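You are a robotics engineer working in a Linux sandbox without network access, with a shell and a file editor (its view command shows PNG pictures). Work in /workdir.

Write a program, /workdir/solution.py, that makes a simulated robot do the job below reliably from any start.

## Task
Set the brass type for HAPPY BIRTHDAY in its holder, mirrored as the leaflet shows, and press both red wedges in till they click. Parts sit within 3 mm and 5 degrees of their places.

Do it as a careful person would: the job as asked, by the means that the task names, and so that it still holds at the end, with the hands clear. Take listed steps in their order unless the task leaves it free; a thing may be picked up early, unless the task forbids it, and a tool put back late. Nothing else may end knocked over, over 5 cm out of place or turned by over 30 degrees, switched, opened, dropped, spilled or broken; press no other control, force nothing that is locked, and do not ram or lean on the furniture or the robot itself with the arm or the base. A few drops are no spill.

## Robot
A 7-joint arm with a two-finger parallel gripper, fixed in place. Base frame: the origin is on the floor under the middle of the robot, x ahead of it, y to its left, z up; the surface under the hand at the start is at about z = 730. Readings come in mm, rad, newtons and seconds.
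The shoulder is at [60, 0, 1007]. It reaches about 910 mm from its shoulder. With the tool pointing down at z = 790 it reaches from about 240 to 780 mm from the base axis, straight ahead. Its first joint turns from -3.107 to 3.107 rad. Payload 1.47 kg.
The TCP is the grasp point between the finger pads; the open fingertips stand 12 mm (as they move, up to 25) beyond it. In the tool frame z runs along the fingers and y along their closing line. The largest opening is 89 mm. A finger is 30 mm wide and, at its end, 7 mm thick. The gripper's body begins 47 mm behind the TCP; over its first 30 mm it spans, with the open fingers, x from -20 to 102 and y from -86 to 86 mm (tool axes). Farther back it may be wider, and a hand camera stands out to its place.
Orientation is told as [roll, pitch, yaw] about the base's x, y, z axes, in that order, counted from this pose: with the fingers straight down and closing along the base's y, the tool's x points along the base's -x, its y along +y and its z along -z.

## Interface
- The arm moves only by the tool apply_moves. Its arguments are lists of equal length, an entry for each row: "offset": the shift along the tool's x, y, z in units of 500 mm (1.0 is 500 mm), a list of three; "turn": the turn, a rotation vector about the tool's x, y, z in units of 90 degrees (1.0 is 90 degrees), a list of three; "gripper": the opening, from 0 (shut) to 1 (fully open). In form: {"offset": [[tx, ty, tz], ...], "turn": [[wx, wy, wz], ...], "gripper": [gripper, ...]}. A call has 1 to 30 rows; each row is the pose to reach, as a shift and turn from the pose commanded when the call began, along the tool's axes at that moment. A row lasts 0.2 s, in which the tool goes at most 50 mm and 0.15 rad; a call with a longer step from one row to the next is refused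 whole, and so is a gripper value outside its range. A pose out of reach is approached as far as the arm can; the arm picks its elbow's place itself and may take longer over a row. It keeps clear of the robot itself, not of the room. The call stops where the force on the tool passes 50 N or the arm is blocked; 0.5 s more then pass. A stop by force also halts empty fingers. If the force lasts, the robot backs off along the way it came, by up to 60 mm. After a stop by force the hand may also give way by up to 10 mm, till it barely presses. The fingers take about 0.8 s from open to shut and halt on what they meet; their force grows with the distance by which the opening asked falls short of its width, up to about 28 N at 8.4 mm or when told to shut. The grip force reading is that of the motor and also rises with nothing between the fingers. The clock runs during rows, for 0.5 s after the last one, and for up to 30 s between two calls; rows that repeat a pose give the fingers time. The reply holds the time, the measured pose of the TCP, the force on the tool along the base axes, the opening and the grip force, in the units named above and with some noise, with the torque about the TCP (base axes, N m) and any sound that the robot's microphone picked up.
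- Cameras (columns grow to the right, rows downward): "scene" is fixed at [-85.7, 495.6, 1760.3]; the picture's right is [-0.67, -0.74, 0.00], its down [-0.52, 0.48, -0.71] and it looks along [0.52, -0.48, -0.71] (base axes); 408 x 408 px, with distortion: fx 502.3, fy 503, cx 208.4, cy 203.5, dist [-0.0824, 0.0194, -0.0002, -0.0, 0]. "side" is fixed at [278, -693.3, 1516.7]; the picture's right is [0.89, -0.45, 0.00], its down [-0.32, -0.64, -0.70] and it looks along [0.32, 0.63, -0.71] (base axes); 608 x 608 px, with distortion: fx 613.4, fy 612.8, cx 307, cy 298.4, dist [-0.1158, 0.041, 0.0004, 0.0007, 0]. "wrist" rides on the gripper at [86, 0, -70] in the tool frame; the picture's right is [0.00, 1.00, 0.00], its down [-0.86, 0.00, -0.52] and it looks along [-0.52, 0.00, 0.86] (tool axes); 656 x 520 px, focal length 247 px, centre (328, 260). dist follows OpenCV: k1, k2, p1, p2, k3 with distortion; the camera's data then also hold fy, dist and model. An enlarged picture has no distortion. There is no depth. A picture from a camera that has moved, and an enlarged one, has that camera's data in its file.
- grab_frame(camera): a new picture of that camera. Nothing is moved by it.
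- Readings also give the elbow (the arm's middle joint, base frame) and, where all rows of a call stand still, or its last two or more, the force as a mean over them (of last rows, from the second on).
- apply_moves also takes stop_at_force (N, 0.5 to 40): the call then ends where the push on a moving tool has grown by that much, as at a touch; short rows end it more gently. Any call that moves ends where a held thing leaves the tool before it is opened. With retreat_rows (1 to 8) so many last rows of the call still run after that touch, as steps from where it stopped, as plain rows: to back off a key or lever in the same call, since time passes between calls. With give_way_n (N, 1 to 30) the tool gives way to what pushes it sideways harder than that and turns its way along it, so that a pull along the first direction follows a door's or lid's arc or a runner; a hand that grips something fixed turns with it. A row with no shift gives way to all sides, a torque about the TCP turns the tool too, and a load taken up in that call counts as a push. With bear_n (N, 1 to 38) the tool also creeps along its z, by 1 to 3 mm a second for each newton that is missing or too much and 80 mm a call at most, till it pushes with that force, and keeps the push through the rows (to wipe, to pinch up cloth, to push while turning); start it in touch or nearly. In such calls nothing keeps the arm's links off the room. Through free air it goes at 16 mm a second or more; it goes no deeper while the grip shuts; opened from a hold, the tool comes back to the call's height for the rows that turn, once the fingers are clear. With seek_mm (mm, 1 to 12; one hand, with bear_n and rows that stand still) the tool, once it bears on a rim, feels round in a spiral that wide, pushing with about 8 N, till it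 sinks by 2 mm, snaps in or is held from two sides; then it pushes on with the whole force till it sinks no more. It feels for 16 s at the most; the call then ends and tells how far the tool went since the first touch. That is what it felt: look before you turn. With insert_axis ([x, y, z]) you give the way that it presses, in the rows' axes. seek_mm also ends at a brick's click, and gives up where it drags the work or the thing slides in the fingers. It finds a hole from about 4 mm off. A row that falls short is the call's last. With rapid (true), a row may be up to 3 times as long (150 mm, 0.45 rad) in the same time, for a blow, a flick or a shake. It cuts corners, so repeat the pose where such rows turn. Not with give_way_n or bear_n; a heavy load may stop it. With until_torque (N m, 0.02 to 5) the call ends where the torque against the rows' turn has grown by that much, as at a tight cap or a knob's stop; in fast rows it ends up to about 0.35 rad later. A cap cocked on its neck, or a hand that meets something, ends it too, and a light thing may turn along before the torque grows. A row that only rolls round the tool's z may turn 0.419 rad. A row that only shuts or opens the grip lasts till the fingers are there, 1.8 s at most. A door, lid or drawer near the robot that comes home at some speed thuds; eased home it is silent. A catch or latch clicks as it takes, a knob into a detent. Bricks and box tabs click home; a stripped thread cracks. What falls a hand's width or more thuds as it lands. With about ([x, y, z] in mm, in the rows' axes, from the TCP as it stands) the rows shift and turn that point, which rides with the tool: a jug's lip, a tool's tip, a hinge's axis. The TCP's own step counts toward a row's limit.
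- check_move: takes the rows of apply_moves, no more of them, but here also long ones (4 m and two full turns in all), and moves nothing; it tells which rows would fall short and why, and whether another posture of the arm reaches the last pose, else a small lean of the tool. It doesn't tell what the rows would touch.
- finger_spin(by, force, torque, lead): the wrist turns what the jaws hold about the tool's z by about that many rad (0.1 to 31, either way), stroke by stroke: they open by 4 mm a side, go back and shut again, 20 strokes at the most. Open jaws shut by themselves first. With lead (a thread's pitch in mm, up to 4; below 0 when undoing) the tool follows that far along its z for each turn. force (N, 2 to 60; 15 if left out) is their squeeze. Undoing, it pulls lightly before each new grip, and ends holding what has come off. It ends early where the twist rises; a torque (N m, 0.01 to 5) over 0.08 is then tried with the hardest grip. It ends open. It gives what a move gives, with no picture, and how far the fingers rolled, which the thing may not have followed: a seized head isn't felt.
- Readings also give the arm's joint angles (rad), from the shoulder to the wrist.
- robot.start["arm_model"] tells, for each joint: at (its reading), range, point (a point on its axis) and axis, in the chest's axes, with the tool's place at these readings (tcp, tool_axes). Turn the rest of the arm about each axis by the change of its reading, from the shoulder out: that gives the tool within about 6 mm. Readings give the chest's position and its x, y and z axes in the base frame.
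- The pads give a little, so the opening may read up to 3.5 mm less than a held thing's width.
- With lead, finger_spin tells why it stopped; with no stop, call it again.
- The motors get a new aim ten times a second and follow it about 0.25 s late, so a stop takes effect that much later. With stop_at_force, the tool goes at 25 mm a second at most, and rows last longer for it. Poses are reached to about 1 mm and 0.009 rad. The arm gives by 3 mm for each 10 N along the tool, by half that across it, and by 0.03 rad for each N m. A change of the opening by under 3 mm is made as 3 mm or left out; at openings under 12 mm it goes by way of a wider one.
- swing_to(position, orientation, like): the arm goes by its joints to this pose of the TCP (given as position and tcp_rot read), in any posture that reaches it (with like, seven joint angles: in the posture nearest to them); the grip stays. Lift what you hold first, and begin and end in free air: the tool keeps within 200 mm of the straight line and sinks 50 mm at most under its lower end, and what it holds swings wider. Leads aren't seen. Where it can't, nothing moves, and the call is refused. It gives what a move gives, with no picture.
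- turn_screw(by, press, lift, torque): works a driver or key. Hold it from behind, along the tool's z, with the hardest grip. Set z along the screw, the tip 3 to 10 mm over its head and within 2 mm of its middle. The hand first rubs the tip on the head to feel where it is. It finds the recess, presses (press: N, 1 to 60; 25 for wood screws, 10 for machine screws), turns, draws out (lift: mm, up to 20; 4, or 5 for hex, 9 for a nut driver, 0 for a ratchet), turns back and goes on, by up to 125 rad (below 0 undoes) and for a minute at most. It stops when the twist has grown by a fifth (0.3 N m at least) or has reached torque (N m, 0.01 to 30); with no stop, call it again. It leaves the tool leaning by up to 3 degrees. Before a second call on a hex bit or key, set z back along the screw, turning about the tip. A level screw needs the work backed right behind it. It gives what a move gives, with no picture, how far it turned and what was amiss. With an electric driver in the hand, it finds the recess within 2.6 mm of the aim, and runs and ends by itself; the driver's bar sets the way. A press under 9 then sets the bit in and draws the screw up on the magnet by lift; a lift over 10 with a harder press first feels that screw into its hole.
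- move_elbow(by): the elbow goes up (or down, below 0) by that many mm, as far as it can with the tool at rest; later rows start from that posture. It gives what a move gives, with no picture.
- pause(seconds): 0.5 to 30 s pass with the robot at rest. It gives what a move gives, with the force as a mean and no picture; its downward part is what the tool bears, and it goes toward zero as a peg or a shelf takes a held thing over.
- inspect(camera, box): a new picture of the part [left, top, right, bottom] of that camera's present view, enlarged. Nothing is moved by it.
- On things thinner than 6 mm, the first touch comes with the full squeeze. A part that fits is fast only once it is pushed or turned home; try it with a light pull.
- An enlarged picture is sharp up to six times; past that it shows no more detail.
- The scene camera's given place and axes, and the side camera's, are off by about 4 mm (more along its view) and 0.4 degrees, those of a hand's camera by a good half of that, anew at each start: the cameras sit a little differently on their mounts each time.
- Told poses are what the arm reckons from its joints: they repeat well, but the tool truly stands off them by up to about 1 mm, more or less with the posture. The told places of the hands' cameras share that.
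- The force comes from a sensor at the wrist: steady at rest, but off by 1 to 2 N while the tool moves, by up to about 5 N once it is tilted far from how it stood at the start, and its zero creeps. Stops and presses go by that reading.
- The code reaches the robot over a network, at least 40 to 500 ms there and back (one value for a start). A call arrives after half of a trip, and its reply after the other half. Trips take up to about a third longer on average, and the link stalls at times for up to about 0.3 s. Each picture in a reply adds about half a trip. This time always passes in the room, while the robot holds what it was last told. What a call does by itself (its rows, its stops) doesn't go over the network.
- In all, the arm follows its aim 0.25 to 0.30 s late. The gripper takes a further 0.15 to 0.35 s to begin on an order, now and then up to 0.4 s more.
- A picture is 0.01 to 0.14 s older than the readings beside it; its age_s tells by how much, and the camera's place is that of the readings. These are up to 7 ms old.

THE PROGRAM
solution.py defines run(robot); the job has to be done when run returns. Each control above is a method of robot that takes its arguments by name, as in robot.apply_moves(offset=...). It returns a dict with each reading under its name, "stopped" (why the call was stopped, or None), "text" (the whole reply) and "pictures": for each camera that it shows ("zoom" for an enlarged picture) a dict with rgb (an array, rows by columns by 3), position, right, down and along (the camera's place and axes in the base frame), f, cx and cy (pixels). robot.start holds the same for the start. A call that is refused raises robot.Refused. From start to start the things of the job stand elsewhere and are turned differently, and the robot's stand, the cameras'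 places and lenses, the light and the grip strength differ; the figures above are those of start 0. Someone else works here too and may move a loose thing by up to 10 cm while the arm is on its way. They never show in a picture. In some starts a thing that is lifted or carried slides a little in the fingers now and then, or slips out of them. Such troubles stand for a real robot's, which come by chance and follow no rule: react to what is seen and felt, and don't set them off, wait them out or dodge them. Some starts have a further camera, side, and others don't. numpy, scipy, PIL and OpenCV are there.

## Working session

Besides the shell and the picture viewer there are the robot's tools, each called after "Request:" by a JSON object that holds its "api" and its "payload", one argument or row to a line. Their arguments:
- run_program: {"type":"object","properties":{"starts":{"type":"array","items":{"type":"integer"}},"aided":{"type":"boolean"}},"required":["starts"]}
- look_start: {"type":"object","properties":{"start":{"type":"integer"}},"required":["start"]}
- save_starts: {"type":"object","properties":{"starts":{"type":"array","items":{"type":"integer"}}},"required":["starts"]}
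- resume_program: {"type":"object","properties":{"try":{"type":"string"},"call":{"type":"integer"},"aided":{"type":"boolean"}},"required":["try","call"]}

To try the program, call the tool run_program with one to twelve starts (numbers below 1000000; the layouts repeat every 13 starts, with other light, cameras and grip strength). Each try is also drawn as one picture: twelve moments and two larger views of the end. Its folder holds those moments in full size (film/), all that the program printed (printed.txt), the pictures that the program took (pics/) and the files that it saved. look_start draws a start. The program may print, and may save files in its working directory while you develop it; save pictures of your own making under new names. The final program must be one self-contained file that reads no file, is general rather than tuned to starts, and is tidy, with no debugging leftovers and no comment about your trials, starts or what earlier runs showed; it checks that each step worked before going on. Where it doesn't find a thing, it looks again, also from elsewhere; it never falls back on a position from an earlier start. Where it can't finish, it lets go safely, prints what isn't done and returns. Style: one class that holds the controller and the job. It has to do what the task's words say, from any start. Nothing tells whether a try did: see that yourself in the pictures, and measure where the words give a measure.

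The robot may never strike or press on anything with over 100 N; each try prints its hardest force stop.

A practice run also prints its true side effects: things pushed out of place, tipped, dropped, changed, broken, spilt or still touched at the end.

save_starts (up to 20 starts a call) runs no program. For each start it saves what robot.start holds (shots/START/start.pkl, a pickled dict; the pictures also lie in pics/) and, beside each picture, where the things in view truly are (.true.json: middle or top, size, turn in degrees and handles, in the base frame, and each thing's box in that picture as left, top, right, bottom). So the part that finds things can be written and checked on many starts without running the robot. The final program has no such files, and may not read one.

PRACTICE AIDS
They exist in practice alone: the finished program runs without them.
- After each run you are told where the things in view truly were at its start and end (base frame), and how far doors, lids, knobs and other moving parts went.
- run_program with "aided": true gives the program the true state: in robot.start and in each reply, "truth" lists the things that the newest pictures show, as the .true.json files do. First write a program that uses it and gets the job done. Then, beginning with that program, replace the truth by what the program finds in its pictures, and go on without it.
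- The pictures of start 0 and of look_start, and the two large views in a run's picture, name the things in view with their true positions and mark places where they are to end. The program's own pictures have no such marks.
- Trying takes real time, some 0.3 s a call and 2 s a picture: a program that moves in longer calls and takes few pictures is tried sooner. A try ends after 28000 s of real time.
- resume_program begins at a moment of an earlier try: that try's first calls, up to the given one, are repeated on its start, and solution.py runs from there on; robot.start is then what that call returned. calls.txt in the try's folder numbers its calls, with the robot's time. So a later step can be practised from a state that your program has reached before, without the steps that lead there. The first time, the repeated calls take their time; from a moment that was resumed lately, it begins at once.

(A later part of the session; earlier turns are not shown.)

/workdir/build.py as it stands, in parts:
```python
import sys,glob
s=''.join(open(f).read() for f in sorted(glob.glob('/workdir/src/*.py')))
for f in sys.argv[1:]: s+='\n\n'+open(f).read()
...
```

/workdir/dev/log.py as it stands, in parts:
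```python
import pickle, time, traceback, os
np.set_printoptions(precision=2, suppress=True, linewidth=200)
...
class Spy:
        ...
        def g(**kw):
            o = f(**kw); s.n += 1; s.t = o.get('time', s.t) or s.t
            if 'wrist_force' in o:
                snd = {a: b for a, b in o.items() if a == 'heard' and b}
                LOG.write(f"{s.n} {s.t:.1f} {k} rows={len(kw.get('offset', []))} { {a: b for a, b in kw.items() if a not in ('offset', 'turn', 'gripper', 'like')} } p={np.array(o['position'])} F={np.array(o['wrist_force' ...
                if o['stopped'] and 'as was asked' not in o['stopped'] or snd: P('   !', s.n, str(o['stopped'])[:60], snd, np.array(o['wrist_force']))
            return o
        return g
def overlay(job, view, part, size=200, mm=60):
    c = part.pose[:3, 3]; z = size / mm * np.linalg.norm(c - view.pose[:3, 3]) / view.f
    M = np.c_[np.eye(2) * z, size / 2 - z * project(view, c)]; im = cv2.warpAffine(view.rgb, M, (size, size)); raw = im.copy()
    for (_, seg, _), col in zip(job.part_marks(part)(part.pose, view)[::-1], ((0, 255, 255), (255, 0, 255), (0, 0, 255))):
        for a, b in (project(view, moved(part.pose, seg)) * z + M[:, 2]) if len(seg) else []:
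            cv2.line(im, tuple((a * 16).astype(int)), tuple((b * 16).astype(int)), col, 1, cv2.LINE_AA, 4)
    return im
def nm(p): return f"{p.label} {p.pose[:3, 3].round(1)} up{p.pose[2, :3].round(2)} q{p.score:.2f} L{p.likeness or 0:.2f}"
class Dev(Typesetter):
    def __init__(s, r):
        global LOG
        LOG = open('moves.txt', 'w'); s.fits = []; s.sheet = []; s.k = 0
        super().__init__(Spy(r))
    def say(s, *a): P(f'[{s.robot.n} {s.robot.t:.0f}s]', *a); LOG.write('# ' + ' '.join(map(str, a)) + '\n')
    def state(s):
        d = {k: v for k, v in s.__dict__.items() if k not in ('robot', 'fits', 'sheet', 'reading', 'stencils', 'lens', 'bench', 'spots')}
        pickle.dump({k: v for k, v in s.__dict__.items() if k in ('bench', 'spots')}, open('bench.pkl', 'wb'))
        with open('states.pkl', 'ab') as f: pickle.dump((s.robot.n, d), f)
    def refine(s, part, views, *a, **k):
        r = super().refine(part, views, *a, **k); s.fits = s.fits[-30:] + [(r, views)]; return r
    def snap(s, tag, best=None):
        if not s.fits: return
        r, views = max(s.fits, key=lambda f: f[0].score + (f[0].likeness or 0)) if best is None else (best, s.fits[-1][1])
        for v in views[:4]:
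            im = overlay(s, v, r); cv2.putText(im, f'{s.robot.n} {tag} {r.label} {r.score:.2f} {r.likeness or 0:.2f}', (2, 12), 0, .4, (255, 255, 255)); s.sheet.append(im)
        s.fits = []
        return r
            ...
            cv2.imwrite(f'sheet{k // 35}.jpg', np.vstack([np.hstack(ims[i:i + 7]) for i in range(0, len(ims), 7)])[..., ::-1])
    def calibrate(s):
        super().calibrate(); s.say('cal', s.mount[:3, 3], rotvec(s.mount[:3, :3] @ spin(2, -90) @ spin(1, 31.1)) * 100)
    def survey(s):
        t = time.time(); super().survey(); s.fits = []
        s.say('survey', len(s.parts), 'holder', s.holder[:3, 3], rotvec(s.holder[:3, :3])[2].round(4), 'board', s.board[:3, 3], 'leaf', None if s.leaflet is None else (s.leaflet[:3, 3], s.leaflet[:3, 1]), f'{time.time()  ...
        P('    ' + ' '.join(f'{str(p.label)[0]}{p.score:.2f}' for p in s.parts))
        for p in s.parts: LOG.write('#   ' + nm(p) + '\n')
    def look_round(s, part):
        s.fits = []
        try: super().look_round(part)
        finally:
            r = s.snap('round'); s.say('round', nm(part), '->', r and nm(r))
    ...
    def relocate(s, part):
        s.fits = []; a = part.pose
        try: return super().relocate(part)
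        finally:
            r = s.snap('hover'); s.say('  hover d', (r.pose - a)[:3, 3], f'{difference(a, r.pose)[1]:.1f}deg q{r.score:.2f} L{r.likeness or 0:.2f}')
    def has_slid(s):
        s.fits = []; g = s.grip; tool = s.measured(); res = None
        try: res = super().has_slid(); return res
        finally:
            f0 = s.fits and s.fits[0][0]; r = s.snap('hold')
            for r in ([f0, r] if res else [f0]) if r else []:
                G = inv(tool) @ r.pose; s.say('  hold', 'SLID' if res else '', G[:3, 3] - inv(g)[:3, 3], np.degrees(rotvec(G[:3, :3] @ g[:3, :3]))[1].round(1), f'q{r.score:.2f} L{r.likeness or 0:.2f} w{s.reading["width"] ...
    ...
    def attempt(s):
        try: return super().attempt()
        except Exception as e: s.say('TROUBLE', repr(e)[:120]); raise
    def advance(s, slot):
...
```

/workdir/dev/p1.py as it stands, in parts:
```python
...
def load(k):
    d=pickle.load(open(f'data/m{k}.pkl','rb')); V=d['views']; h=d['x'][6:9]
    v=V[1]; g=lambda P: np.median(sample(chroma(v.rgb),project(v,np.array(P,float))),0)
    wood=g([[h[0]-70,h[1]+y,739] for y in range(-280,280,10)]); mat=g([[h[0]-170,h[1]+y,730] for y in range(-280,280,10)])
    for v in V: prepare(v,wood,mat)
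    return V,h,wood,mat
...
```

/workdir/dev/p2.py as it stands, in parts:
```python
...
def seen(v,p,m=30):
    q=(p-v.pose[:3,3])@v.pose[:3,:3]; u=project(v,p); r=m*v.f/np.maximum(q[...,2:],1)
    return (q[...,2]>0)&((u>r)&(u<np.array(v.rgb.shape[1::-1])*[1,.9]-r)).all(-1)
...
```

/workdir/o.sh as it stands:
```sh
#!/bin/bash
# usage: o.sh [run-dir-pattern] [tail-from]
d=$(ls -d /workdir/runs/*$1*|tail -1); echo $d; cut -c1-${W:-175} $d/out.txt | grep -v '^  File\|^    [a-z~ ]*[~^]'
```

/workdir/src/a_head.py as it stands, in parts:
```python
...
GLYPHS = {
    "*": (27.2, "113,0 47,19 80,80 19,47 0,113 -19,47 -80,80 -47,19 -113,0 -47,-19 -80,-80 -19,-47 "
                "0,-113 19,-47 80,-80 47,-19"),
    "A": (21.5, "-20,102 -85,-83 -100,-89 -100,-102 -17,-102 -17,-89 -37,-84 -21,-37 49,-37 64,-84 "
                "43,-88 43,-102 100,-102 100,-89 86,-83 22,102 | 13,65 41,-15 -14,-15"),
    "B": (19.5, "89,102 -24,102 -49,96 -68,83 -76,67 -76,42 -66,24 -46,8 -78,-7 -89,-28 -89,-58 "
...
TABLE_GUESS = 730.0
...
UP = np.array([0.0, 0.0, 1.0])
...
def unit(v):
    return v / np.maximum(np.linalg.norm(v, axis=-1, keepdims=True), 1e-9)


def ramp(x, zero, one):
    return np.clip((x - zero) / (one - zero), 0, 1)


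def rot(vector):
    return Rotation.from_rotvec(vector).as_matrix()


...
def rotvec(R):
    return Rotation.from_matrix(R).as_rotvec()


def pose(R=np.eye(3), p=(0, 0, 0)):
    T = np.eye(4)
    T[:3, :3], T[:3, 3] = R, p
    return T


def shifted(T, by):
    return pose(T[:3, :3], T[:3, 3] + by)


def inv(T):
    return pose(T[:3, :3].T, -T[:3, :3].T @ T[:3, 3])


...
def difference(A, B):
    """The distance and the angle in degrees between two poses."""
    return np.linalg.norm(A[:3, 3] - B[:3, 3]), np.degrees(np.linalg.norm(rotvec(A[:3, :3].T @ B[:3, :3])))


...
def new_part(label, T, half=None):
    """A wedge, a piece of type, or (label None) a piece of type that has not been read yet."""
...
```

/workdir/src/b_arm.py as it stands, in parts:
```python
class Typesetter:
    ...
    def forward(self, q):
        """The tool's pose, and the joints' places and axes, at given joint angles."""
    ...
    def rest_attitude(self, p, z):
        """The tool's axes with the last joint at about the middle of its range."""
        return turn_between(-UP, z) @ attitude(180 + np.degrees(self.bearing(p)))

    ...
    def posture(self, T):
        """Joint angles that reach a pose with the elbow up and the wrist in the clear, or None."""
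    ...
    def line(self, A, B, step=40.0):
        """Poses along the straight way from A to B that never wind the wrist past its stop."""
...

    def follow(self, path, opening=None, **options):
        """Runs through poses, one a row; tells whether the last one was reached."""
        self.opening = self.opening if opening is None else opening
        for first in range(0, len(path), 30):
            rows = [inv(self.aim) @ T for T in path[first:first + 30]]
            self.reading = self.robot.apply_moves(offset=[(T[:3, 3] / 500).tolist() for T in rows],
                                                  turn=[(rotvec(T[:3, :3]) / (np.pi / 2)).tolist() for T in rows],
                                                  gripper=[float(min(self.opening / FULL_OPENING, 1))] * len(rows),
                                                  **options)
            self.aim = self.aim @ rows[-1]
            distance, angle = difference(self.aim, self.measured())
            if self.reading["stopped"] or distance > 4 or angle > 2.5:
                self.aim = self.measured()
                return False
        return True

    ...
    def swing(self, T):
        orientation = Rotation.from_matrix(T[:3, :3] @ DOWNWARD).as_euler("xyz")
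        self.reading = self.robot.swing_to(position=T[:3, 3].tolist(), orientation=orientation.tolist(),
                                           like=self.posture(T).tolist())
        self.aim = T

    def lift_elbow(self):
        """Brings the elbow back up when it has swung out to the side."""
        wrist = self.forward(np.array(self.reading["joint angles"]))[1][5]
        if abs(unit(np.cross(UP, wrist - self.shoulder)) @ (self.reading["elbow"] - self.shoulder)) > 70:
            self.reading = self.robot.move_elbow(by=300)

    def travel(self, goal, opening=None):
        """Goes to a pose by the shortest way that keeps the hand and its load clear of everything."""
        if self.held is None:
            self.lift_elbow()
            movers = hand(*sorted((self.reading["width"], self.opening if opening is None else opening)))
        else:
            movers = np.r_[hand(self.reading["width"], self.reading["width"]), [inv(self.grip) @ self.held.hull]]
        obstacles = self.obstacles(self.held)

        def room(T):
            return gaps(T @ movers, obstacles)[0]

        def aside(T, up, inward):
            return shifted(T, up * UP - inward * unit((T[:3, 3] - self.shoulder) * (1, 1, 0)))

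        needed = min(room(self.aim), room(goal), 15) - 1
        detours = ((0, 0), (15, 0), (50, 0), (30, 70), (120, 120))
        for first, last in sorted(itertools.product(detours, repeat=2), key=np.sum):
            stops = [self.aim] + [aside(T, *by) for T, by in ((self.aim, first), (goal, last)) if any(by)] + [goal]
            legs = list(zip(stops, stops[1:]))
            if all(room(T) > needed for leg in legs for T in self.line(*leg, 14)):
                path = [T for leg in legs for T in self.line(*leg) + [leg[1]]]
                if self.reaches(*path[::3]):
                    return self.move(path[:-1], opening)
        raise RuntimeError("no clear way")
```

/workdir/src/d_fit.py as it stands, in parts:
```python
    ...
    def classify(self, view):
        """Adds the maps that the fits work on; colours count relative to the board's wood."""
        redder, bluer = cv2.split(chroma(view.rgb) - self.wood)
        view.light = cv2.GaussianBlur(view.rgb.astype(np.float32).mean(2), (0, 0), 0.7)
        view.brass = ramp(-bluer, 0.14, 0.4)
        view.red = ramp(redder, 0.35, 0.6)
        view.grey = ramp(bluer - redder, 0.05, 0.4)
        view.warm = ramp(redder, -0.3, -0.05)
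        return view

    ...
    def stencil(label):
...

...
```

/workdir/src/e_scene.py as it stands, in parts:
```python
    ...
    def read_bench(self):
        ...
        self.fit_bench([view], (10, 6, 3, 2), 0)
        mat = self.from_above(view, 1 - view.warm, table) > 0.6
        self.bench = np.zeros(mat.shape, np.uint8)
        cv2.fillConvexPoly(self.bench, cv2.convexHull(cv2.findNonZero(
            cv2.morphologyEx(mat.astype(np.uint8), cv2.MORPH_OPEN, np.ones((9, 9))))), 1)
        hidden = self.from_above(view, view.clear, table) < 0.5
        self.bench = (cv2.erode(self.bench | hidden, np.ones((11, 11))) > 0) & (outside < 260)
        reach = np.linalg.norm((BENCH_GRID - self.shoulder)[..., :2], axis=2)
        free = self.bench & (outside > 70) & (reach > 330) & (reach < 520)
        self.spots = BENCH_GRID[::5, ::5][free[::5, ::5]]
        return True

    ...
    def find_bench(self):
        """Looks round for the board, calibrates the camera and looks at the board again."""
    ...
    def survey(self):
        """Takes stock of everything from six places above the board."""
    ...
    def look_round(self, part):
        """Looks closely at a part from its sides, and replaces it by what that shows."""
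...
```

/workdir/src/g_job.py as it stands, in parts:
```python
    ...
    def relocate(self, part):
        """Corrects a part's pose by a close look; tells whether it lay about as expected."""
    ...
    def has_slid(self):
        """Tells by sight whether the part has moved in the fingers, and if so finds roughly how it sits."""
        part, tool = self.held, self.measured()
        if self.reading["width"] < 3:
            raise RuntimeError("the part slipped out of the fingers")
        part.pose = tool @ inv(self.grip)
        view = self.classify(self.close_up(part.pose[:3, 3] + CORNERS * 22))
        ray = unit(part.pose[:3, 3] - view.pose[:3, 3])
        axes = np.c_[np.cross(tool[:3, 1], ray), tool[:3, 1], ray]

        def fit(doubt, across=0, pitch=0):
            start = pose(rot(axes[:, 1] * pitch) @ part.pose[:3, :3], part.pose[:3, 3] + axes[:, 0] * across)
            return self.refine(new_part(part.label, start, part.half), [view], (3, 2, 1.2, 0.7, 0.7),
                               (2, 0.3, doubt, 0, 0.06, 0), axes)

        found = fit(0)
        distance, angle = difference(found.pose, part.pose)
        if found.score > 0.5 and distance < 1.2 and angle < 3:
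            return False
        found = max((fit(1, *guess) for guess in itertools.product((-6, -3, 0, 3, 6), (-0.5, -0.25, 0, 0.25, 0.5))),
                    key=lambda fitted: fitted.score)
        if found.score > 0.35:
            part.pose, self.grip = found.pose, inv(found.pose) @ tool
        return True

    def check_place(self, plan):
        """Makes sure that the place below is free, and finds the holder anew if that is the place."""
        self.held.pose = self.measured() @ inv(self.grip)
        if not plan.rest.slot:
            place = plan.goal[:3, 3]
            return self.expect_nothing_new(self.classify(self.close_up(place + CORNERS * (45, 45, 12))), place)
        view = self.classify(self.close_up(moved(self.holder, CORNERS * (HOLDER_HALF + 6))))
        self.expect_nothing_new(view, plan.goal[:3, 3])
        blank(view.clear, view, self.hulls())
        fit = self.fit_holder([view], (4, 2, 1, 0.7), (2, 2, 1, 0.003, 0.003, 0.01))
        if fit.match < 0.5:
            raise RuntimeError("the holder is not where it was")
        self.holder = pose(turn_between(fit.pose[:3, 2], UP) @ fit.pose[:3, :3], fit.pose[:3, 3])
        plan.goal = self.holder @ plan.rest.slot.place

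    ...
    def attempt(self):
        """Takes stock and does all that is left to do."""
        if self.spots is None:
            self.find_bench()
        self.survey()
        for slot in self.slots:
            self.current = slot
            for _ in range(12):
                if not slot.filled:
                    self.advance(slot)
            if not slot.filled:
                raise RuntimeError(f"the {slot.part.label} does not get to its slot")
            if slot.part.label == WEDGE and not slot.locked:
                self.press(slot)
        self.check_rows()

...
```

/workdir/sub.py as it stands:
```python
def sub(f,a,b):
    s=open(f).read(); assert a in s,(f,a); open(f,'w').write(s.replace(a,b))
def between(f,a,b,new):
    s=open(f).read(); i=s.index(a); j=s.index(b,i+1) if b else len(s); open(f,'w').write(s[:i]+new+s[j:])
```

```bash
cd /workdir; ./o.sh | grep -v 'feel\|holder \[\|hover d\|hold  ' | cut -c1-170 | tail -n +2 | head -70
```

```text
[6 7s] cal [ 84.49   0.17 -70.45] [-0.07  0.24  0.03]
    w0.58 w0.64 N0.66 N0.68 A0.87 K0.91 H0.83 Y0.86 *0.91 D0.83 P0.89 Y0.83 E0.94 I0.87 R0.86 *0.84 B0.90 T0.77 H0.90
[51 33s] plan * [511.   50.8 750.1] up[-0. -0.  1.] q0.84 L0.99 -> SLOT merit 145 w25/33 tilt 0/0 tw 1.1/1.7 g[-2.1  0.  28.6] 0.3s
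[66 63s]   seated * True [-0.07  0.23 -0.68] [-0.01 -1.57  0.11] q0.92 L0.95
[66 63s] plan H [502.  471.2 750.1] up[ 0. -0.  1.] q0.83 L0.98 -> SLOT merit 144 w25/33 tilt 0/0 tw -0.9/-1.4 g[-7.   0.  26.6] 0.3s
[81 88s]   seated H True [ 0.51 -0.16 -0.56] [0.   0.92 0.06] q0.96 L0.97
[81 88s] plan A [736.6  -2.9 750.1] up[ 0. -0.  1.] q0.87 L0.98 -> SLOT merit 144 w25/33 tilt 0/0 tw -0.8/1.8 g[-7.3  0.  26.6] 0.3s
[97 113s]   seated A True [-0.12  0.25 -0.5 ] [ 0.22 -0.9   0.01] q0.95 L0.87
[97 113s] plan P [652.7 -31.9 750.1] up[-0. -0.  1.] q0.89 L0.97 -> SLOT merit 142 w25/33 tilt 0/0 tw -0.8/-1.3 g[-8.1  0.  26.6] 0.3s
[112 137s]   seated P True [ 0.66 -0.34 -0.45] [0.1  0.96 0.3 ] q0.97 L0.97
[120 153s] round None [474.6 378.6 743.5] up[ 0.  1. -0.] q0.68 L0.00 -> P [474.1 378.3 742.2] up[ 0. -1.  0.] q0.85 L0.96
[120 153s] plan P [474.1 378.3 742.2] up[ 0. -1.  0.] q0.85 L0.96 -> mat[400. 180. 741.] up[0. 0. 1.] merit 111 w18/26 tilt 55/35 tw 0.8/1.3 g[  0.  -18.8  21.9] 0.3s
[133 179s] plan P [400.6 179.6 740. ] up[ 0. -0.  1.] q0.85 L0.96 -> SLOT merit 142 w25/33 tilt 0/0 tw -0.2/1.9 g[-8.1  0.  26.6] 0.2s
[148 204s]   seated P True [ 0.1  -0.11 -0.56] [-0.04 -0.79  0.27] q0.94 L0.89
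[148 204s] plan Y [737.5 -66.8 750.1] up[-0.  0.  1.] q0.86 L0.98 -> SLOT merit 137 w25/33 tilt 10/10 tw -0.1/-1.2 g[-4.4  0.  28.2] 0.3s
[164 228s]   seated Y True [ 1.05 -0.04 -0.57] [-0.14  1.38  0.04] q0.93 L0.95
[164 228s] plan * [ 602.  -159.   750.1] up[0. 0. 1.] q0.91 L0.99 -> SLOT merit 145 w25/33 tilt 0/0 tw -0.8/1.9 g[-4.1  0.  28.6] 0.3s
[180 254s]   seated * True [ 0.9   0.41 -0.83] [-0.04 -1.42  0.13] q0.92 L0.95
[180 254s] plan B [628.8 315.5 750.1] up[-0. -0.  1.] q0.90 L0.97 -> SLOT merit 146 w25/33 tilt 0/0 tw -0.3/1.7 g[-0.3  0.  26.6] 0.3s
[196 281s]   seated B True [-0.24 -0.06 -0.67] [-0.05 -0.69 -0.17] q0.92 L0.89
[196 281s] plan I [611.9  -7.  750.1] up[-0.  0.  1.] q0.87 L0.96 -> SLOT merit 134 w25/33 tilt 0/0 tw 0.4/1.8 g[-11.    0.   26.6] 0.3s
[212 305s]   seated I True [ 0.01 -0.16 -0.64] [ 0.07 -0.75  0.11] q0.86 L0.79
[212 305s] plan R [502.9 198.7 750.1] up[ 0. -0.  1.] q0.86 L0.98 -> SLOT merit 142 w25/33 tilt 0/0 tw 1.2/1.8 g[-7.   0.  26.6] 0.3s
[228 327s]   seated R True [ 0.19 -0.14 -0.9 ] [-0.01 -1.2  -0.05] q0.94 L0.88
[228 327s] plan T [565.1 341.4 750.1] up[ 0. -0.  1.] q0.77 L0.95 -> SLOT merit 142 w25/33 tilt 0/0 tw 0.7/1.8 g[-8.   0.  26.6] 0.3s
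[244 352s]   seated T True [ 0.31 -0.35 -0.74] [ 0.08 -0.69  0.05] q0.92 L0.87
[244 352s] plan H [559.8 406.3 750.1] up[-0.  0.  1.] q0.90 L0.98 -> SLOT merit 143 w25/33 tilt 0/0 tw -0.4/-1.3 g[-7.   0.  26.6] 0.4s
[246 359s] TROUBLE RuntimeError('the arm stopped on its way (None)')
    w0.60 w0.66 N0.71 K0.91 D0.89 Y0.82 E0.95 H0.87
[285 383s] plan H [559.8 406.3 749.3] up[-0. -0.  1.] q0.87 L0.98 -> SLOT merit 140 w25/29 tilt 0/0 tw -0.4/-1.3 g[-7.   0.  26.6] 0.4s
[300 410s]   seated H True [-0.06 -0.5  -1.01] [ 0.09  1.2  -0.15] q0.95 L0.98
[300 410s] plan D [561.9 450.2 749.3] up[-0. -0.  1.] q0.89 L0.97 -> SLOT merit 144 w25/33 tilt 0/0 tw -0.9/1.9 g[-6.8  0.  26.6] 0.3s
[315 435s]   seated D True [ 0.3  -0.29 -0.76] [-0.12 -0.8   0.19] q0.92 L0.91
[323 451s] round None [ 637.5 -203.1  740.7] up[-1. -0.  0.] q0.71 L0.00 -> A [ 637.3 -202.7  740.9] up[ 1.  0. -0.] q0.80 L0.90
[323 451s] plan A [ 637.3 -202.7  740.9] up[ 1.  0. -0.] q0.80 L0.90 -> mat[400. 140. 740.] up[0. 0. 1.] merit 108 w25/33 tilt 60/30 tw -1.6/-1.3 g[18.5  0.  20.6] 0.3s
[336 474s] plan A [400.1 140.3 740.5] up[-0.  0.  1.] q0.80 L0.90 -> SLOT merit 143 w25/33 tilt 0/0 tw -1.4/1.9 g[-7.3  0.  26.6] 0.3s
[352 500s]   seated A True [ 0.68  0.2  -0.68] [ 0.25 -0.88  0.04] q0.96 L0.87
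[352 500s] plan Y [511.7 335.6 749.3] up[-0. -0.  1.] q0.82 L0.98 -> SLOT merit 143 w25/33 tilt 0/0 tw 0.8/2.0 g[-7.2  0.  26.6] 0.4s
[367 523s]   seated Y True [ 0.63 -0.21 -0.87] [-0.01 -1.46  0.02] q0.94 L0.96
[367 523s] plan wedge [736.8 292.6 745.9] up[ 1.  0. -0.] q0.60 L0.00 -> mat[420. 100. 737.] up[1. 0. 0.] merit 90 w25/33 tilt 5/5 tw 0.3/0.3 g[22.9  0.  -0.6] 0.3s
[375 539s]   hold SLID [-0.08 -0.   -0.07] 0.4 q0.45 L0.00 w25.1
[375 539s]   hold SLID [6.99 0.   6.1 ] -18.2 q0.60 L0.00 w25.1
[380 547s] plan wedge [420.7 100.1 737.4] up[ 1. -0.  0.] q0.60 L0.00 -> mat[420. 140. 740.] up[0. 0. 1.] merit 90 w25/33 tilt 45/45 tw 0.3/-1.3 g[22.2  0.  19.8] 0.3s
[383 552s] TROUBLE RuntimeError('a part is not where it was')
[383 552s] TROUBLE RuntimeError('no clear way')
[383 552s] TROUBLE RuntimeError('no clear way')
[383 552s] TROUBLE RuntimeError('no clear way')
[383 552s] TROUBLE RuntimeError('no clear way')
[383 552s] TROUBLE RuntimeError('no clear way')
[383 552s] TROUBLE RuntimeError('no clear way')
[383 552s] TROUBLE RuntimeError('no clear way')
[384 557s] end
```

```bash
cd /workdir && d=runs/024_start1; grep -n '^24[4-7] ' -A1 $d/moves.txt | cut -c1-210; tail -32 $d/moves.txt | cut -c1-200 | head -24; ls $d; grep -n move_elbow $d/moves.txt | cut -c1-200 | head -5
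```

```text
418:245 353.5 move_elbow rows=0 {'by': 300} p=[562.6 127.6 840.2] F=[-0.3  0.1 -0.1] w=30.8 q=[ 2.8  -0.39 -2.51  2.   -0.31  0.84  2.04]  
419:246 358.8 apply_moves rows=24 {} p=[562.9 397.7 831.9] F=[-0.3  0.2  0.2] w=33.5 q=[ 3.06 -1.39 -1.6   1.32 -1.39  1.59  0.22]  
420-      err [0. 0. 0.] [0. 0. 0.]
--
422:247 359.8 move_elbow rows=0 {'by': 300} p=[562.7 397.9 831.9] F=[-0.4  0.2 -0.1] w=33.5 q=[ 3.06 -1.39 -1.6   1.32 -1.39  1.58  0.22]  
423-248 363.3 apply_moves rows=14 {} p=[422.9 -78.3 952.2] F=[-1.8  1.7  0.7] w=88.8 q=[ 1.1  -1.7  -1.04  2.73 -1.47  1.5   0.69]  
      err [-0.09 -0.11 -0.02] [ 0.08  0.06 -0.27]
373 535.1 apply_moves rows=4 {} p=[737.3 292.1 813.8] F=[-0.3  0.4 -0.4] w=25.1 q=[ 0.28  1.22  0.41  0.63 -0.43  1.26  0.48]  
      err [-0.19 -0.31 -0.12] [ 0.08  0.06 -0.27]
374 538.9 apply_moves rows=15 {} p=[420.2  99.7 791.5] F=[-0.4  0.5  0.1] w=25.1 q=[-0.4  -0.    0.68  2.67 -0.05  0.39  0.32]  
      err [-0.32 -0.3  -0.28] [ 0.2  -0.17  0.18]
#   hold SLID [-0.08 -0.   -0.07] 0.4 q0.45 L0.00 w25.1
#   hold SLID [6.99 0.   6.1 ] -18.2 q0.60 L0.00 w25.1
377 541.1 apply_moves rows=5 {} p=[404.6  99.7 788.8] F=[-1.6  1.4  0.4] w=25.1 q=[-0.98 -0.18  1.25  2.93 -0.41 -0.14  0.72]  
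      err [ 0.1  -0.3   0.16] [-0.   -0.37 -0.06]
378 543.5 apply_moves rows=6 {'stop_at_force': 4} p=[405.1 100.1 761.1] F=[-1.5  1.5  1.4] w=25.1 q=[-1.66 -0.26  1.94  2.92 -0.39 -0.28  0.74] stopped in row 6: the force on the tool changed by as mu
      err [0. 0. 0.] [0. 0. 0.]
#   feel [0.6  0.1  2.46] F [-1.5  1.5  1.4]
379 545.0 apply_moves rows=2 {} p=[405.1 100.1 761.1] F=[-1.5  1.6  0.4] w=31.3 q=[-1.66 -0.26  1.94  2.92 -0.39 -0.28  0.74]  
      err [0. 0. 0.] [ 0. -0. -0.]
380 547.4 apply_moves rows=4 {} p=[383.1  99.7 811.3] F=[-1.4  1.6  0.4] w=31.3 q=[-1.25 -0.56  1.32  2.72 -1.77 -0.49  2.05]  
      err [-0.13 -0.3  -0.26] [-0.  -0.1  0.1]
# plan wedge [420.7 100.1 737.4] up[ 1. -0.  0.] q0.60 L0.00 -> mat[420. 140. 740.] up[0. 0. 1.] merit 90 w25/33 tilt 45/45 tw 0.3/-1.3 g[22.2  0.  19.8] 0.3s
381 548.9 move_elbow rows=0 {'by': 300} p=[383.3  99.8 811.3] F=[-1.5  1.6  0.6] w=31.3 q=[-1.17 -0.34  1.29  2.65 -2.13 -0.31  2.38]  
382 551.9 apply_moves rows=11 {} p=[361.9 100.1 798.6] F=[-3.2  2.5  1. ] w=31.3 q=[ 0.14 -0.24  0.27  2.95 -2.46  0.38  2.84]  
      err [-0.11 -0.04  0.09] [-0.21  0.14 -0.07]
#   hover d [-3.96  2.16 -0.  ] 94.3deg q0.27 L0.00
# TROUBLE RuntimeError('a part is not where it was')
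# TROUBLE RuntimeError('no clear way')
# TROUBLE RuntimeError('no clear way')
bench.pkl
calls.txt
film
film.png
moves.txt
out.txt
pics
printed.txt
sheet0.jpg
sheet1.jpg
solution.py
states.pkl
13:15 14.2 move_elbow rows=0 {'by': 300} p=[406.6 -96.9 951.3] F=[-1.6  1.4  0.6] w=88.8 q=[-0.18 -0.71 -0.16  2.88  0.14  0.47 -0.44]  
16:23 19.1 move_elbow rows=0 {'by': 300} p=[399.  161.1 951.3] F=[-1.5  1.6  0.7] w=88.8 q=[ 0.22 -0.63  0.33  2.81 -0.13  0.48  0.64]  
21:37 27.0 move_elbow rows=0 {'by': 300} p=[603.9 364.4 965.8] F=[-0.9  0.7  0.2] w=88.8 q=[ 0.33  0.52  0.41  1.44 -0.41  1.06  0.84]  
107:82 90.2 move_elbow rows=0 {'by': 300} p=[606.8 104.  840.6] F=[-0.3  0.5 -0.3] w=30.8 q=[-0.11  0.45  0.33  1.84 -0.19  0.88 -1.26]  
232:149 205.4 move_elbow rows=0 {'by': 300} p=[606.4 164.5 839.1] F=[0.1 0.3 0. ] w=30.8 q=[ 2.91 -0.56 -2.52  1.77 -0.4   0.94  2.12]  
```

```bash
cd /workdir && d=runs/024_start1; python - <<'EOF'
import cv2,glob,numpy as np
d='/workdir/runs/024_start1/'
s=cv2.imread(d+'sheet1.jpg'); print(s.shape)
fs=sorted(glob.glob(d+'pics/*_zoom.png'))[-4:]
a=np.hstack([cv2.resize(cv2.imread(f),(350,277)) for f in fs])
cv2.imwrite('/tmp/a.jpg',np.vstack([s[-400:],a]))
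EOF
```

```text
(800, 1400, 3)
```

View /tmp/a.jpg

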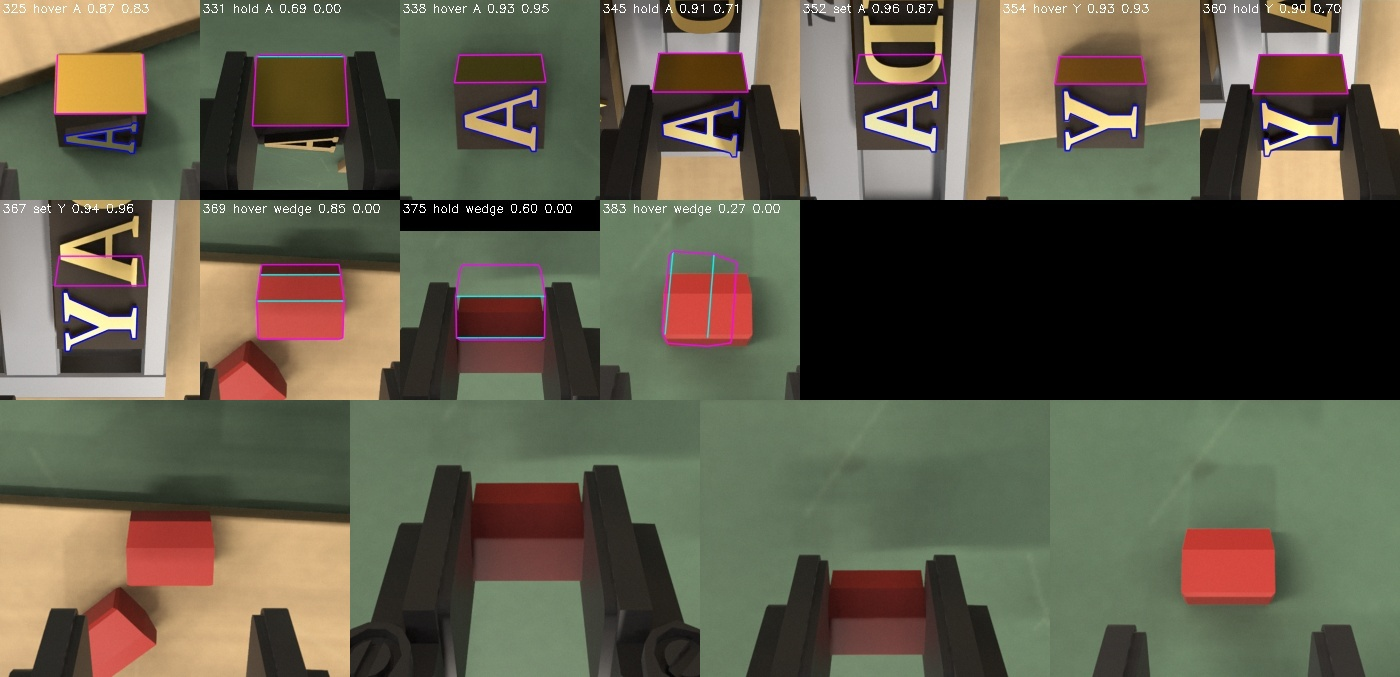

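```bash
cd /workdir && cat dev/t1.py dev/truth.py | head -90; ls data/ data/0; du -sh runs; df -h /workdir | tail -1
```

```text
import sys,pickle,time; sys.path.insert(0,'dev')
from truth import truth
from vis import tile,wr
exec(open('src/a_head.py').read()+'class S:\n'+open('src/d_fit.py').read())
np.set_printoptions(precision=1,suppress=True,linewidth=160)
def setup(k):
    d=pickle.load(open(f'data/m{k}.pkl','rb')); V=d['views']; h=d['x'][6:9]; s=S(); s.rng=np.random.default_rng(0)
    s.wood=np.median(sample(chroma(V[1].rgb),project(V[1],np.array([[[h[0]-70,h[1]+y,739] for y in range(-280,280,10)]],float)))[0],0)
    s.board=pose(p=(h[0]+35,h[1]+5,734.5)); s.stencils={l:s.stencil(l) for l in GLYPHS}
    for v in V: s.classify(v); v.clear=np.ones_like(v.light); v.clear[880:]=0; v.clear[0]=0; v.clear[:,[0,-1]]=0
    return s,V,h
def detect(s,V,h):
    G=np.stack(np.meshgrid(np.arange(h[0]-200,h[0]+260,4.),np.arange(h[1]-420,h[1]+430,4.),[746.],indexing='ij'),-1)[:,:,0]
    U=[project(v,G) for v in V]; ok=[sample(v.clear,u) for v,u in zip(V,U)]; cnt=np.sum(ok,0)
    bad=((G[...,0]>h[0]+190)&(abs(G[...,1]-h[1]-5)<215))|(cnt<1.9)
    parts=[]
    for key in ('red','brass'):
        for v in V: v.evidence=(2*getattr(v,key)-1)*v.clear
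        dead=bad.copy()
        for _ in range(30):
            M=sum(cv2.GaussianBlur(np.maximum(sample(v.evidence,u),0),(0,0),2)*o for v,u,o in zip(V,U,ok))/np.maximum(cnt,1)*~dead
            i=np.unravel_index(M.argmax(),M.shape)
            if M[i]<.1: break
            p,alt=s.recognise(G[i],V,key); p.alt=alt; p.n=sum(s.sees(v,G[i]) for v in V)
            dead|=np.linalg.norm(G-G[i],axis=-1)<8
            parts.append(p)
            for v in V: paint_over(v.evidence,v,moved(p.pose,CORNERS*(p.half+1.5)),0)
    return parts
def show(s,P,V,f='/tmp/o.png',n=3,cols=12):
    ims=[]
    for p in P:
        c=p.pose[:3,3]; W=sorted([v for v in V if s.sees(v,c)],key=lambda v:np.linalg.norm(v.pose[:3,3]-c))
        for v in (W+[None]*n)[:n]:
            if v is None: ims.append(np.zeros((140,140,3),np.uint8)); continue
            z=3*np.linalg.norm(c-v.pose[:3,3])/v.f*.85; M=np.c_[np.eye(2)*z,70-z*project(v,c)]; im=cv2.warpAffine(v.rgb,M,(140,140))
            for (_,seg,_),col in zip(s.part_marks(p)(p.pose,v)[::-1],((0,255,255),(255,0,255),(0,0,255))):
                for a,b in (project(v,moved(p.pose,seg))*z+M[:,2]) if len(seg) else []: cv2.line(im,tuple((a*16).astype(int)),tuple((b*16).astype(int)),col,1,cv2.LINE_AA,4)
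            cv2.putText(im,f'{p.label} {p.score:.2f}',(2,12),0,.4,(255,255,255)); ims.append(im)
    wr(f,tile(ims,cols))
if __name__=='__main__':
  for k in map(int,sys.argv[1:]):
    s,V,h=setup(k); t0=time.time(); P=detect(s,V,h); T=truth(k); print('==',k,len(P),round(time.time()-t0,1))
    for p in P:
        c=moved(p.pose,[0,0,1.3*(p.label in GLYPHS)]); t=min(T,key=lambda t:np.linalg.norm(t['p']-c)); e=c-t['p']; R=p.pose[:3,:3]
        tl=np.degrees(np.arccos(R[2,2])); dy=(np.degrees(np.arctan2(R[1,0],R[0,0]))-t['yaw']+180)%360-180
        print(str(p.label)[:4].ljust(4),p.n,f'q{p.score:.2f} L{getattr(p,"likeness",0) or 0:.2f} tilt{tl:.0f}',p.half*2 if p.label is None else '',(t['label'],t['tilt'],e.round(1).tolist(),round(dy)) if np.linalg.norm(e)<15 else c,[(str(a.label)[0],round(float(a.score),2),round(float(getattr(a,'likeness',0) or 0),2)) for a in p.alt if a is not p])
    show(s,P[:28],V)
import json,glob,numpy as np
def truth(s):
    seen={}
    for f in glob.glob(f'/workdir/shots/{s}/pics/*.true.json'):
        for t in json.load(open(f))['things']:
            v=list(t.values()); n=t['name']; lab='W' if 'wedge' in n else '*' if 'star' in n else n.split()[1].upper()
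            seen[(n,tuple(t['centre']))]=dict(label=lab,p=np.array(t['centre']),size=v[2],yaw=v[3],tilt=v[4])
    return [seen[k] for k in sorted(seen)]
data/:
0
1
10
11
12
2
3
4
5
6
7
8
9
m0.pkl
m1.pkl
m10.pkl
m11.pkl
m12.pkl
m2.pkl
m3.pkl
m4.pkl
m5.pkl
m6.pkl
m7.pkl
m8.pkl
m9.pkl

data/0:
calls.txt
film
film.png
log.pkl
pics
printed.txt
solution.py
1.2G	runs
/dev/vda        252G  3.4G   78G   5% /
```

```bash
cd /workdir && cat > /tmp/e.py <<'EOF'
from sub import *
sub('src/d_fit.py',"view.red = ramp(redder, 0.35, 0.6)","view.red = ramp(redder + 0.7 * bluer, 0.22, 0.5)")
f='src/b_arm.py'
between(f,"    def lift_elbow(self):","    def travel(self, goal",'''    def unwind(self):
        """Draws the hand up and in, and takes the arm by its joints to its usual posture."""
        raised = shifted(self.aim, UP * np.clip(TABLE_GUESS + 250 - self.aim[2, 3], 0, 80))
        p = self.shoulder + 440 * unit((self.aim[:3, 3] - self.shoulder) * (1, 1, 0)) - 30 * UP
        clear = pose(self.rest_attitude(p, -UP), p)
        self.follow(self.line(self.aim, raised) + self.line(raised, pose(raised[:3, :3], p)))
        self.swing(clear)

    def mend_posture(self):
        """Undoes the drift of the elbow and of the wrist that long moves bring about."""
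        q = np.array(self.reading["joint angles"])
        sideways = unit(np.cross(UP, self.forward(q)[1][5] - self.shoulder))
        if abs(q[2]) > 1.4 or abs(q[4]) > 2 or q[5] < 0:
            self.unwind()
        elif abs(sideways @ (self.reading["elbow"] - self.shoulder)) > 50:
            self.reading = self.robot.move_elbow(by=300)

''')
sub(f,"self.lift_elbow()","self.mend_posture()")
sub('src/e_scene.py',"(reach > 330) & (reach < 520)","(reach > 430) & (reach < 560)")
f='src/g_job.py'
sub(f,"""            self.find_bench()
        self.survey()""","""            self.find_bench()
        else:
            self.unwind()
        self.survey()""")
between(f,"        def fit(doubt, across=0","    def check_place",'''        def fit(doubt, drop=0, pitch=0):
            start = pose(rot(axes[:, 1] * pitch) @ part.pose[:3, :3], part.pose[:3, 3] - UP * drop)
            return self.refine(new_part(part.label, start, part.half), [view], (3, 2, 1.2, 0.7, 0.7),
                               (2, 0.3, doubt, 0, 0.06, 0), axes)

        def slide(fitted):
            return np.divide(difference(fitted.pose, part.pose), (1.2, 3)).max()

        found = fit(0)
        if found.score < 0.6 or slide(found) > 1:
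            others = [fit(1, *guess) for guess in itertools.product((1, 4, 7, 10), (-0.5, -0.25, 0, 0.25, 0.5))]
            found = max([found] + others, key=lambda fitted: fitted.score - 0.025 * slide(fitted))
        if found.score < 0.35 or slide(found) < 1:
            return False
        part.pose, self.grip = found.pose, inv(found.pose) @ tool
        return True

''')
sub(f,"and if so finds roughly how it sits","and if so finds how it sits now")
f='dev/log.py'
sub(f,"    def refine(s, part, views","""    def keep(s, v):
        s.seen.append(dict(jpg=cv2.imencode('.jpg', v.rgb, [1, 97, cv2.IMWRITE_JPEG_SAMPLING_FACTOR, cv2.IMWRITE_JPEG_SAMPLING_FACTOR_444])[1], clear=cv2.imencode('.png', (v.clear * 255).astype(np.uint8))[1], pose=v.pose, f=v.f, centre=v.centre)); return v
    def close_up(s, p): return s.keep(super().close_up(p))
    def mosaic(s): return s.keep(super().mosaic())
    def record(s, kind, fn, *args):
        d = {k: v for k, v in s.__dict__.items() if k not in ('robot', 'fits', 'sheet', 'reading', 'stencils', 'seen')}
        d['reading'] = {k: v for k, v in s.reading.items() if k != 'pictures'}
        n, blob, s.seen = s.robot.n, zlib.compress(pickle.dumps((d, args)), 1), []
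        try: return fn(*args)
        finally:
            with open('rec.pkl', 'ab') as f: pickle.dump((n, kind, blob, s.seen), f)
    def refine(s, part, views""")
sub(f,"import pickle,","import zlib, pickle,")
sub(f,"s.sheet = []; s.k = 0","s.sheet = []; s.k = 0; s.seen = []")
sub(f,"('robot', 'fits', 'sheet', 'reading', 'stencils', 'lens', 'bench', 'spots')","('robot', 'fits', 'sheet', 'reading', 'stencils', 'seen', 'bench', 'spots')")
sub(f,"super().survey();","s.record('survey', super().survey);")
sub(f,"try: super().look_round(part)","try: s.record('look_round', super().look_round, part)")
sub(f,"try: return super().relocate(part)","try: return s.record('relocate', super().relocate, part)")
sub(f,"res = super().has_slid();","res = s.record('has_slid', super().has_slid);")
sub(f,"    def calibrate(s):","""    def unwind(s): s.say('  unwind', np.array(s.reading['joint angles'])); super().unwind()
    def check_place(s, plan): return s.record('check_place', super().check_place, plan)
    def check_rows(s): s.record('check_rows', super().check_rows); s.say('rows ok')
    def calibrate(s):""")
between(f,"            f0 = s.fits and s.fits[0][0]","    def follow(","""            f0 = s.fits and s.fits[0][0]; r = s.snap('hold', next((f[0] for f in s.fits if f[0].pose is s.held.pose), f0) if f0 else None)
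            for r in ([f0, r] if res else [f0]) if r else []:
                G = inv(tool) @ r.pose; s.say('  hold', 'SLID' if res else '', G[:3, 3] - inv(g)[:3, 3], np.degrees(rotvec(G[:3, :3] @ g[:3, :3]))[1].round(1), f'q{r.score:.2f} L{r.likeness or 0:.2f} w{s.reading["width"]}')
""")
sub(f,"s.say('TROUBLE', repr(e)[:120])","s.say('TROUBLE', repr(e)[:120], [x.name for x in traceback.extract_tb(e.__traceback__) if x.name not in ('attempt', 'record', 'advance')][-4:])")
EOF
PYTHONPATH=. python /tmp/e.py; python build.py dev/log.py
cat > dev/rp.py <<'EOF'
"""Offline replay of recorded perception calls with the current src code."""
import pickle, zlib, glob, sys, time
exec(''.join(open(f).read() for f in sorted(glob.glob('/workdir/src/*.py'))))
np.set_printoptions(precision=2, suppress=True, linewidth=200)
_l = open('/workdir/dev/log.py').read(); exec(_l[_l.index('def overlay'):_l.index('class Dev')])
class Off(Typesetter):
    def __init__(s): s.stencils = {l: s.stencil(l) for l in GLYPHS}
    def travel(s, *a): pass
    def close_up(s, p): return s.queue.pop(0)
    def mosaic(s): return s.classify(s.queue.pop(0))
def view(d): return Record(rgb=cv2.imdecode(d['jpg'], 1), clear=cv2.imdecode(d['clear'], 0).astype(np.float32) / 255, pose=d['pose'], f=d['f'], centre=d['centre'])
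def rundir(run): return sorted(glob.glob(f'/workdir/runs/{run}*'))[-1]
def records(run, kinds=None, at=None, cls=None):
    with open(rundir(run) + '/rec.pkl', 'rb') as f:
        while True:
            try: n, kind, blob, seen = pickle.load(f)
            except EOFError: return
            if kinds and kind not in kinds or at is not None and n not in at: continue
            d, args = pickle.loads(zlib.decompress(blob)); s = (cls or Off)(); s.__dict__.update(d)
            s.views = [view(v) for v in seen]; s.queue = list(s.views)
            yield n, kind, s, args
def sheet(ims, f='/tmp/a.jpg', cols=7):
    ims = list(ims) + [np.zeros_like(ims[0])] * (-len(ims) % cols)
    cv2.imwrite(f, np.vstack([np.hstack(ims[i:i + cols]) for i in range(0, len(ims), cols)])[..., ::-1])
EOF
cat > o.sh <<'EOF'
#!/bin/bash
# usage: o.sh RUNPREFIX [all]   brief digest of a run
for d in $(ls -d /workdir/runs/${1}*); do echo "== $d"
if [ -n "$2" ]; then cut -c1-${W:-175} $d/out.txt; else
grep 'TROUBLE\|SLID\|!\|NO PLAN\|press\|rows ok\|end$\|False\|Error\|unwind\|^    [A-Za-z*][0-9]' $d/out.txt | cut -c1-${W:-175}; fi; done
EOF
```

```text
(no output)
```

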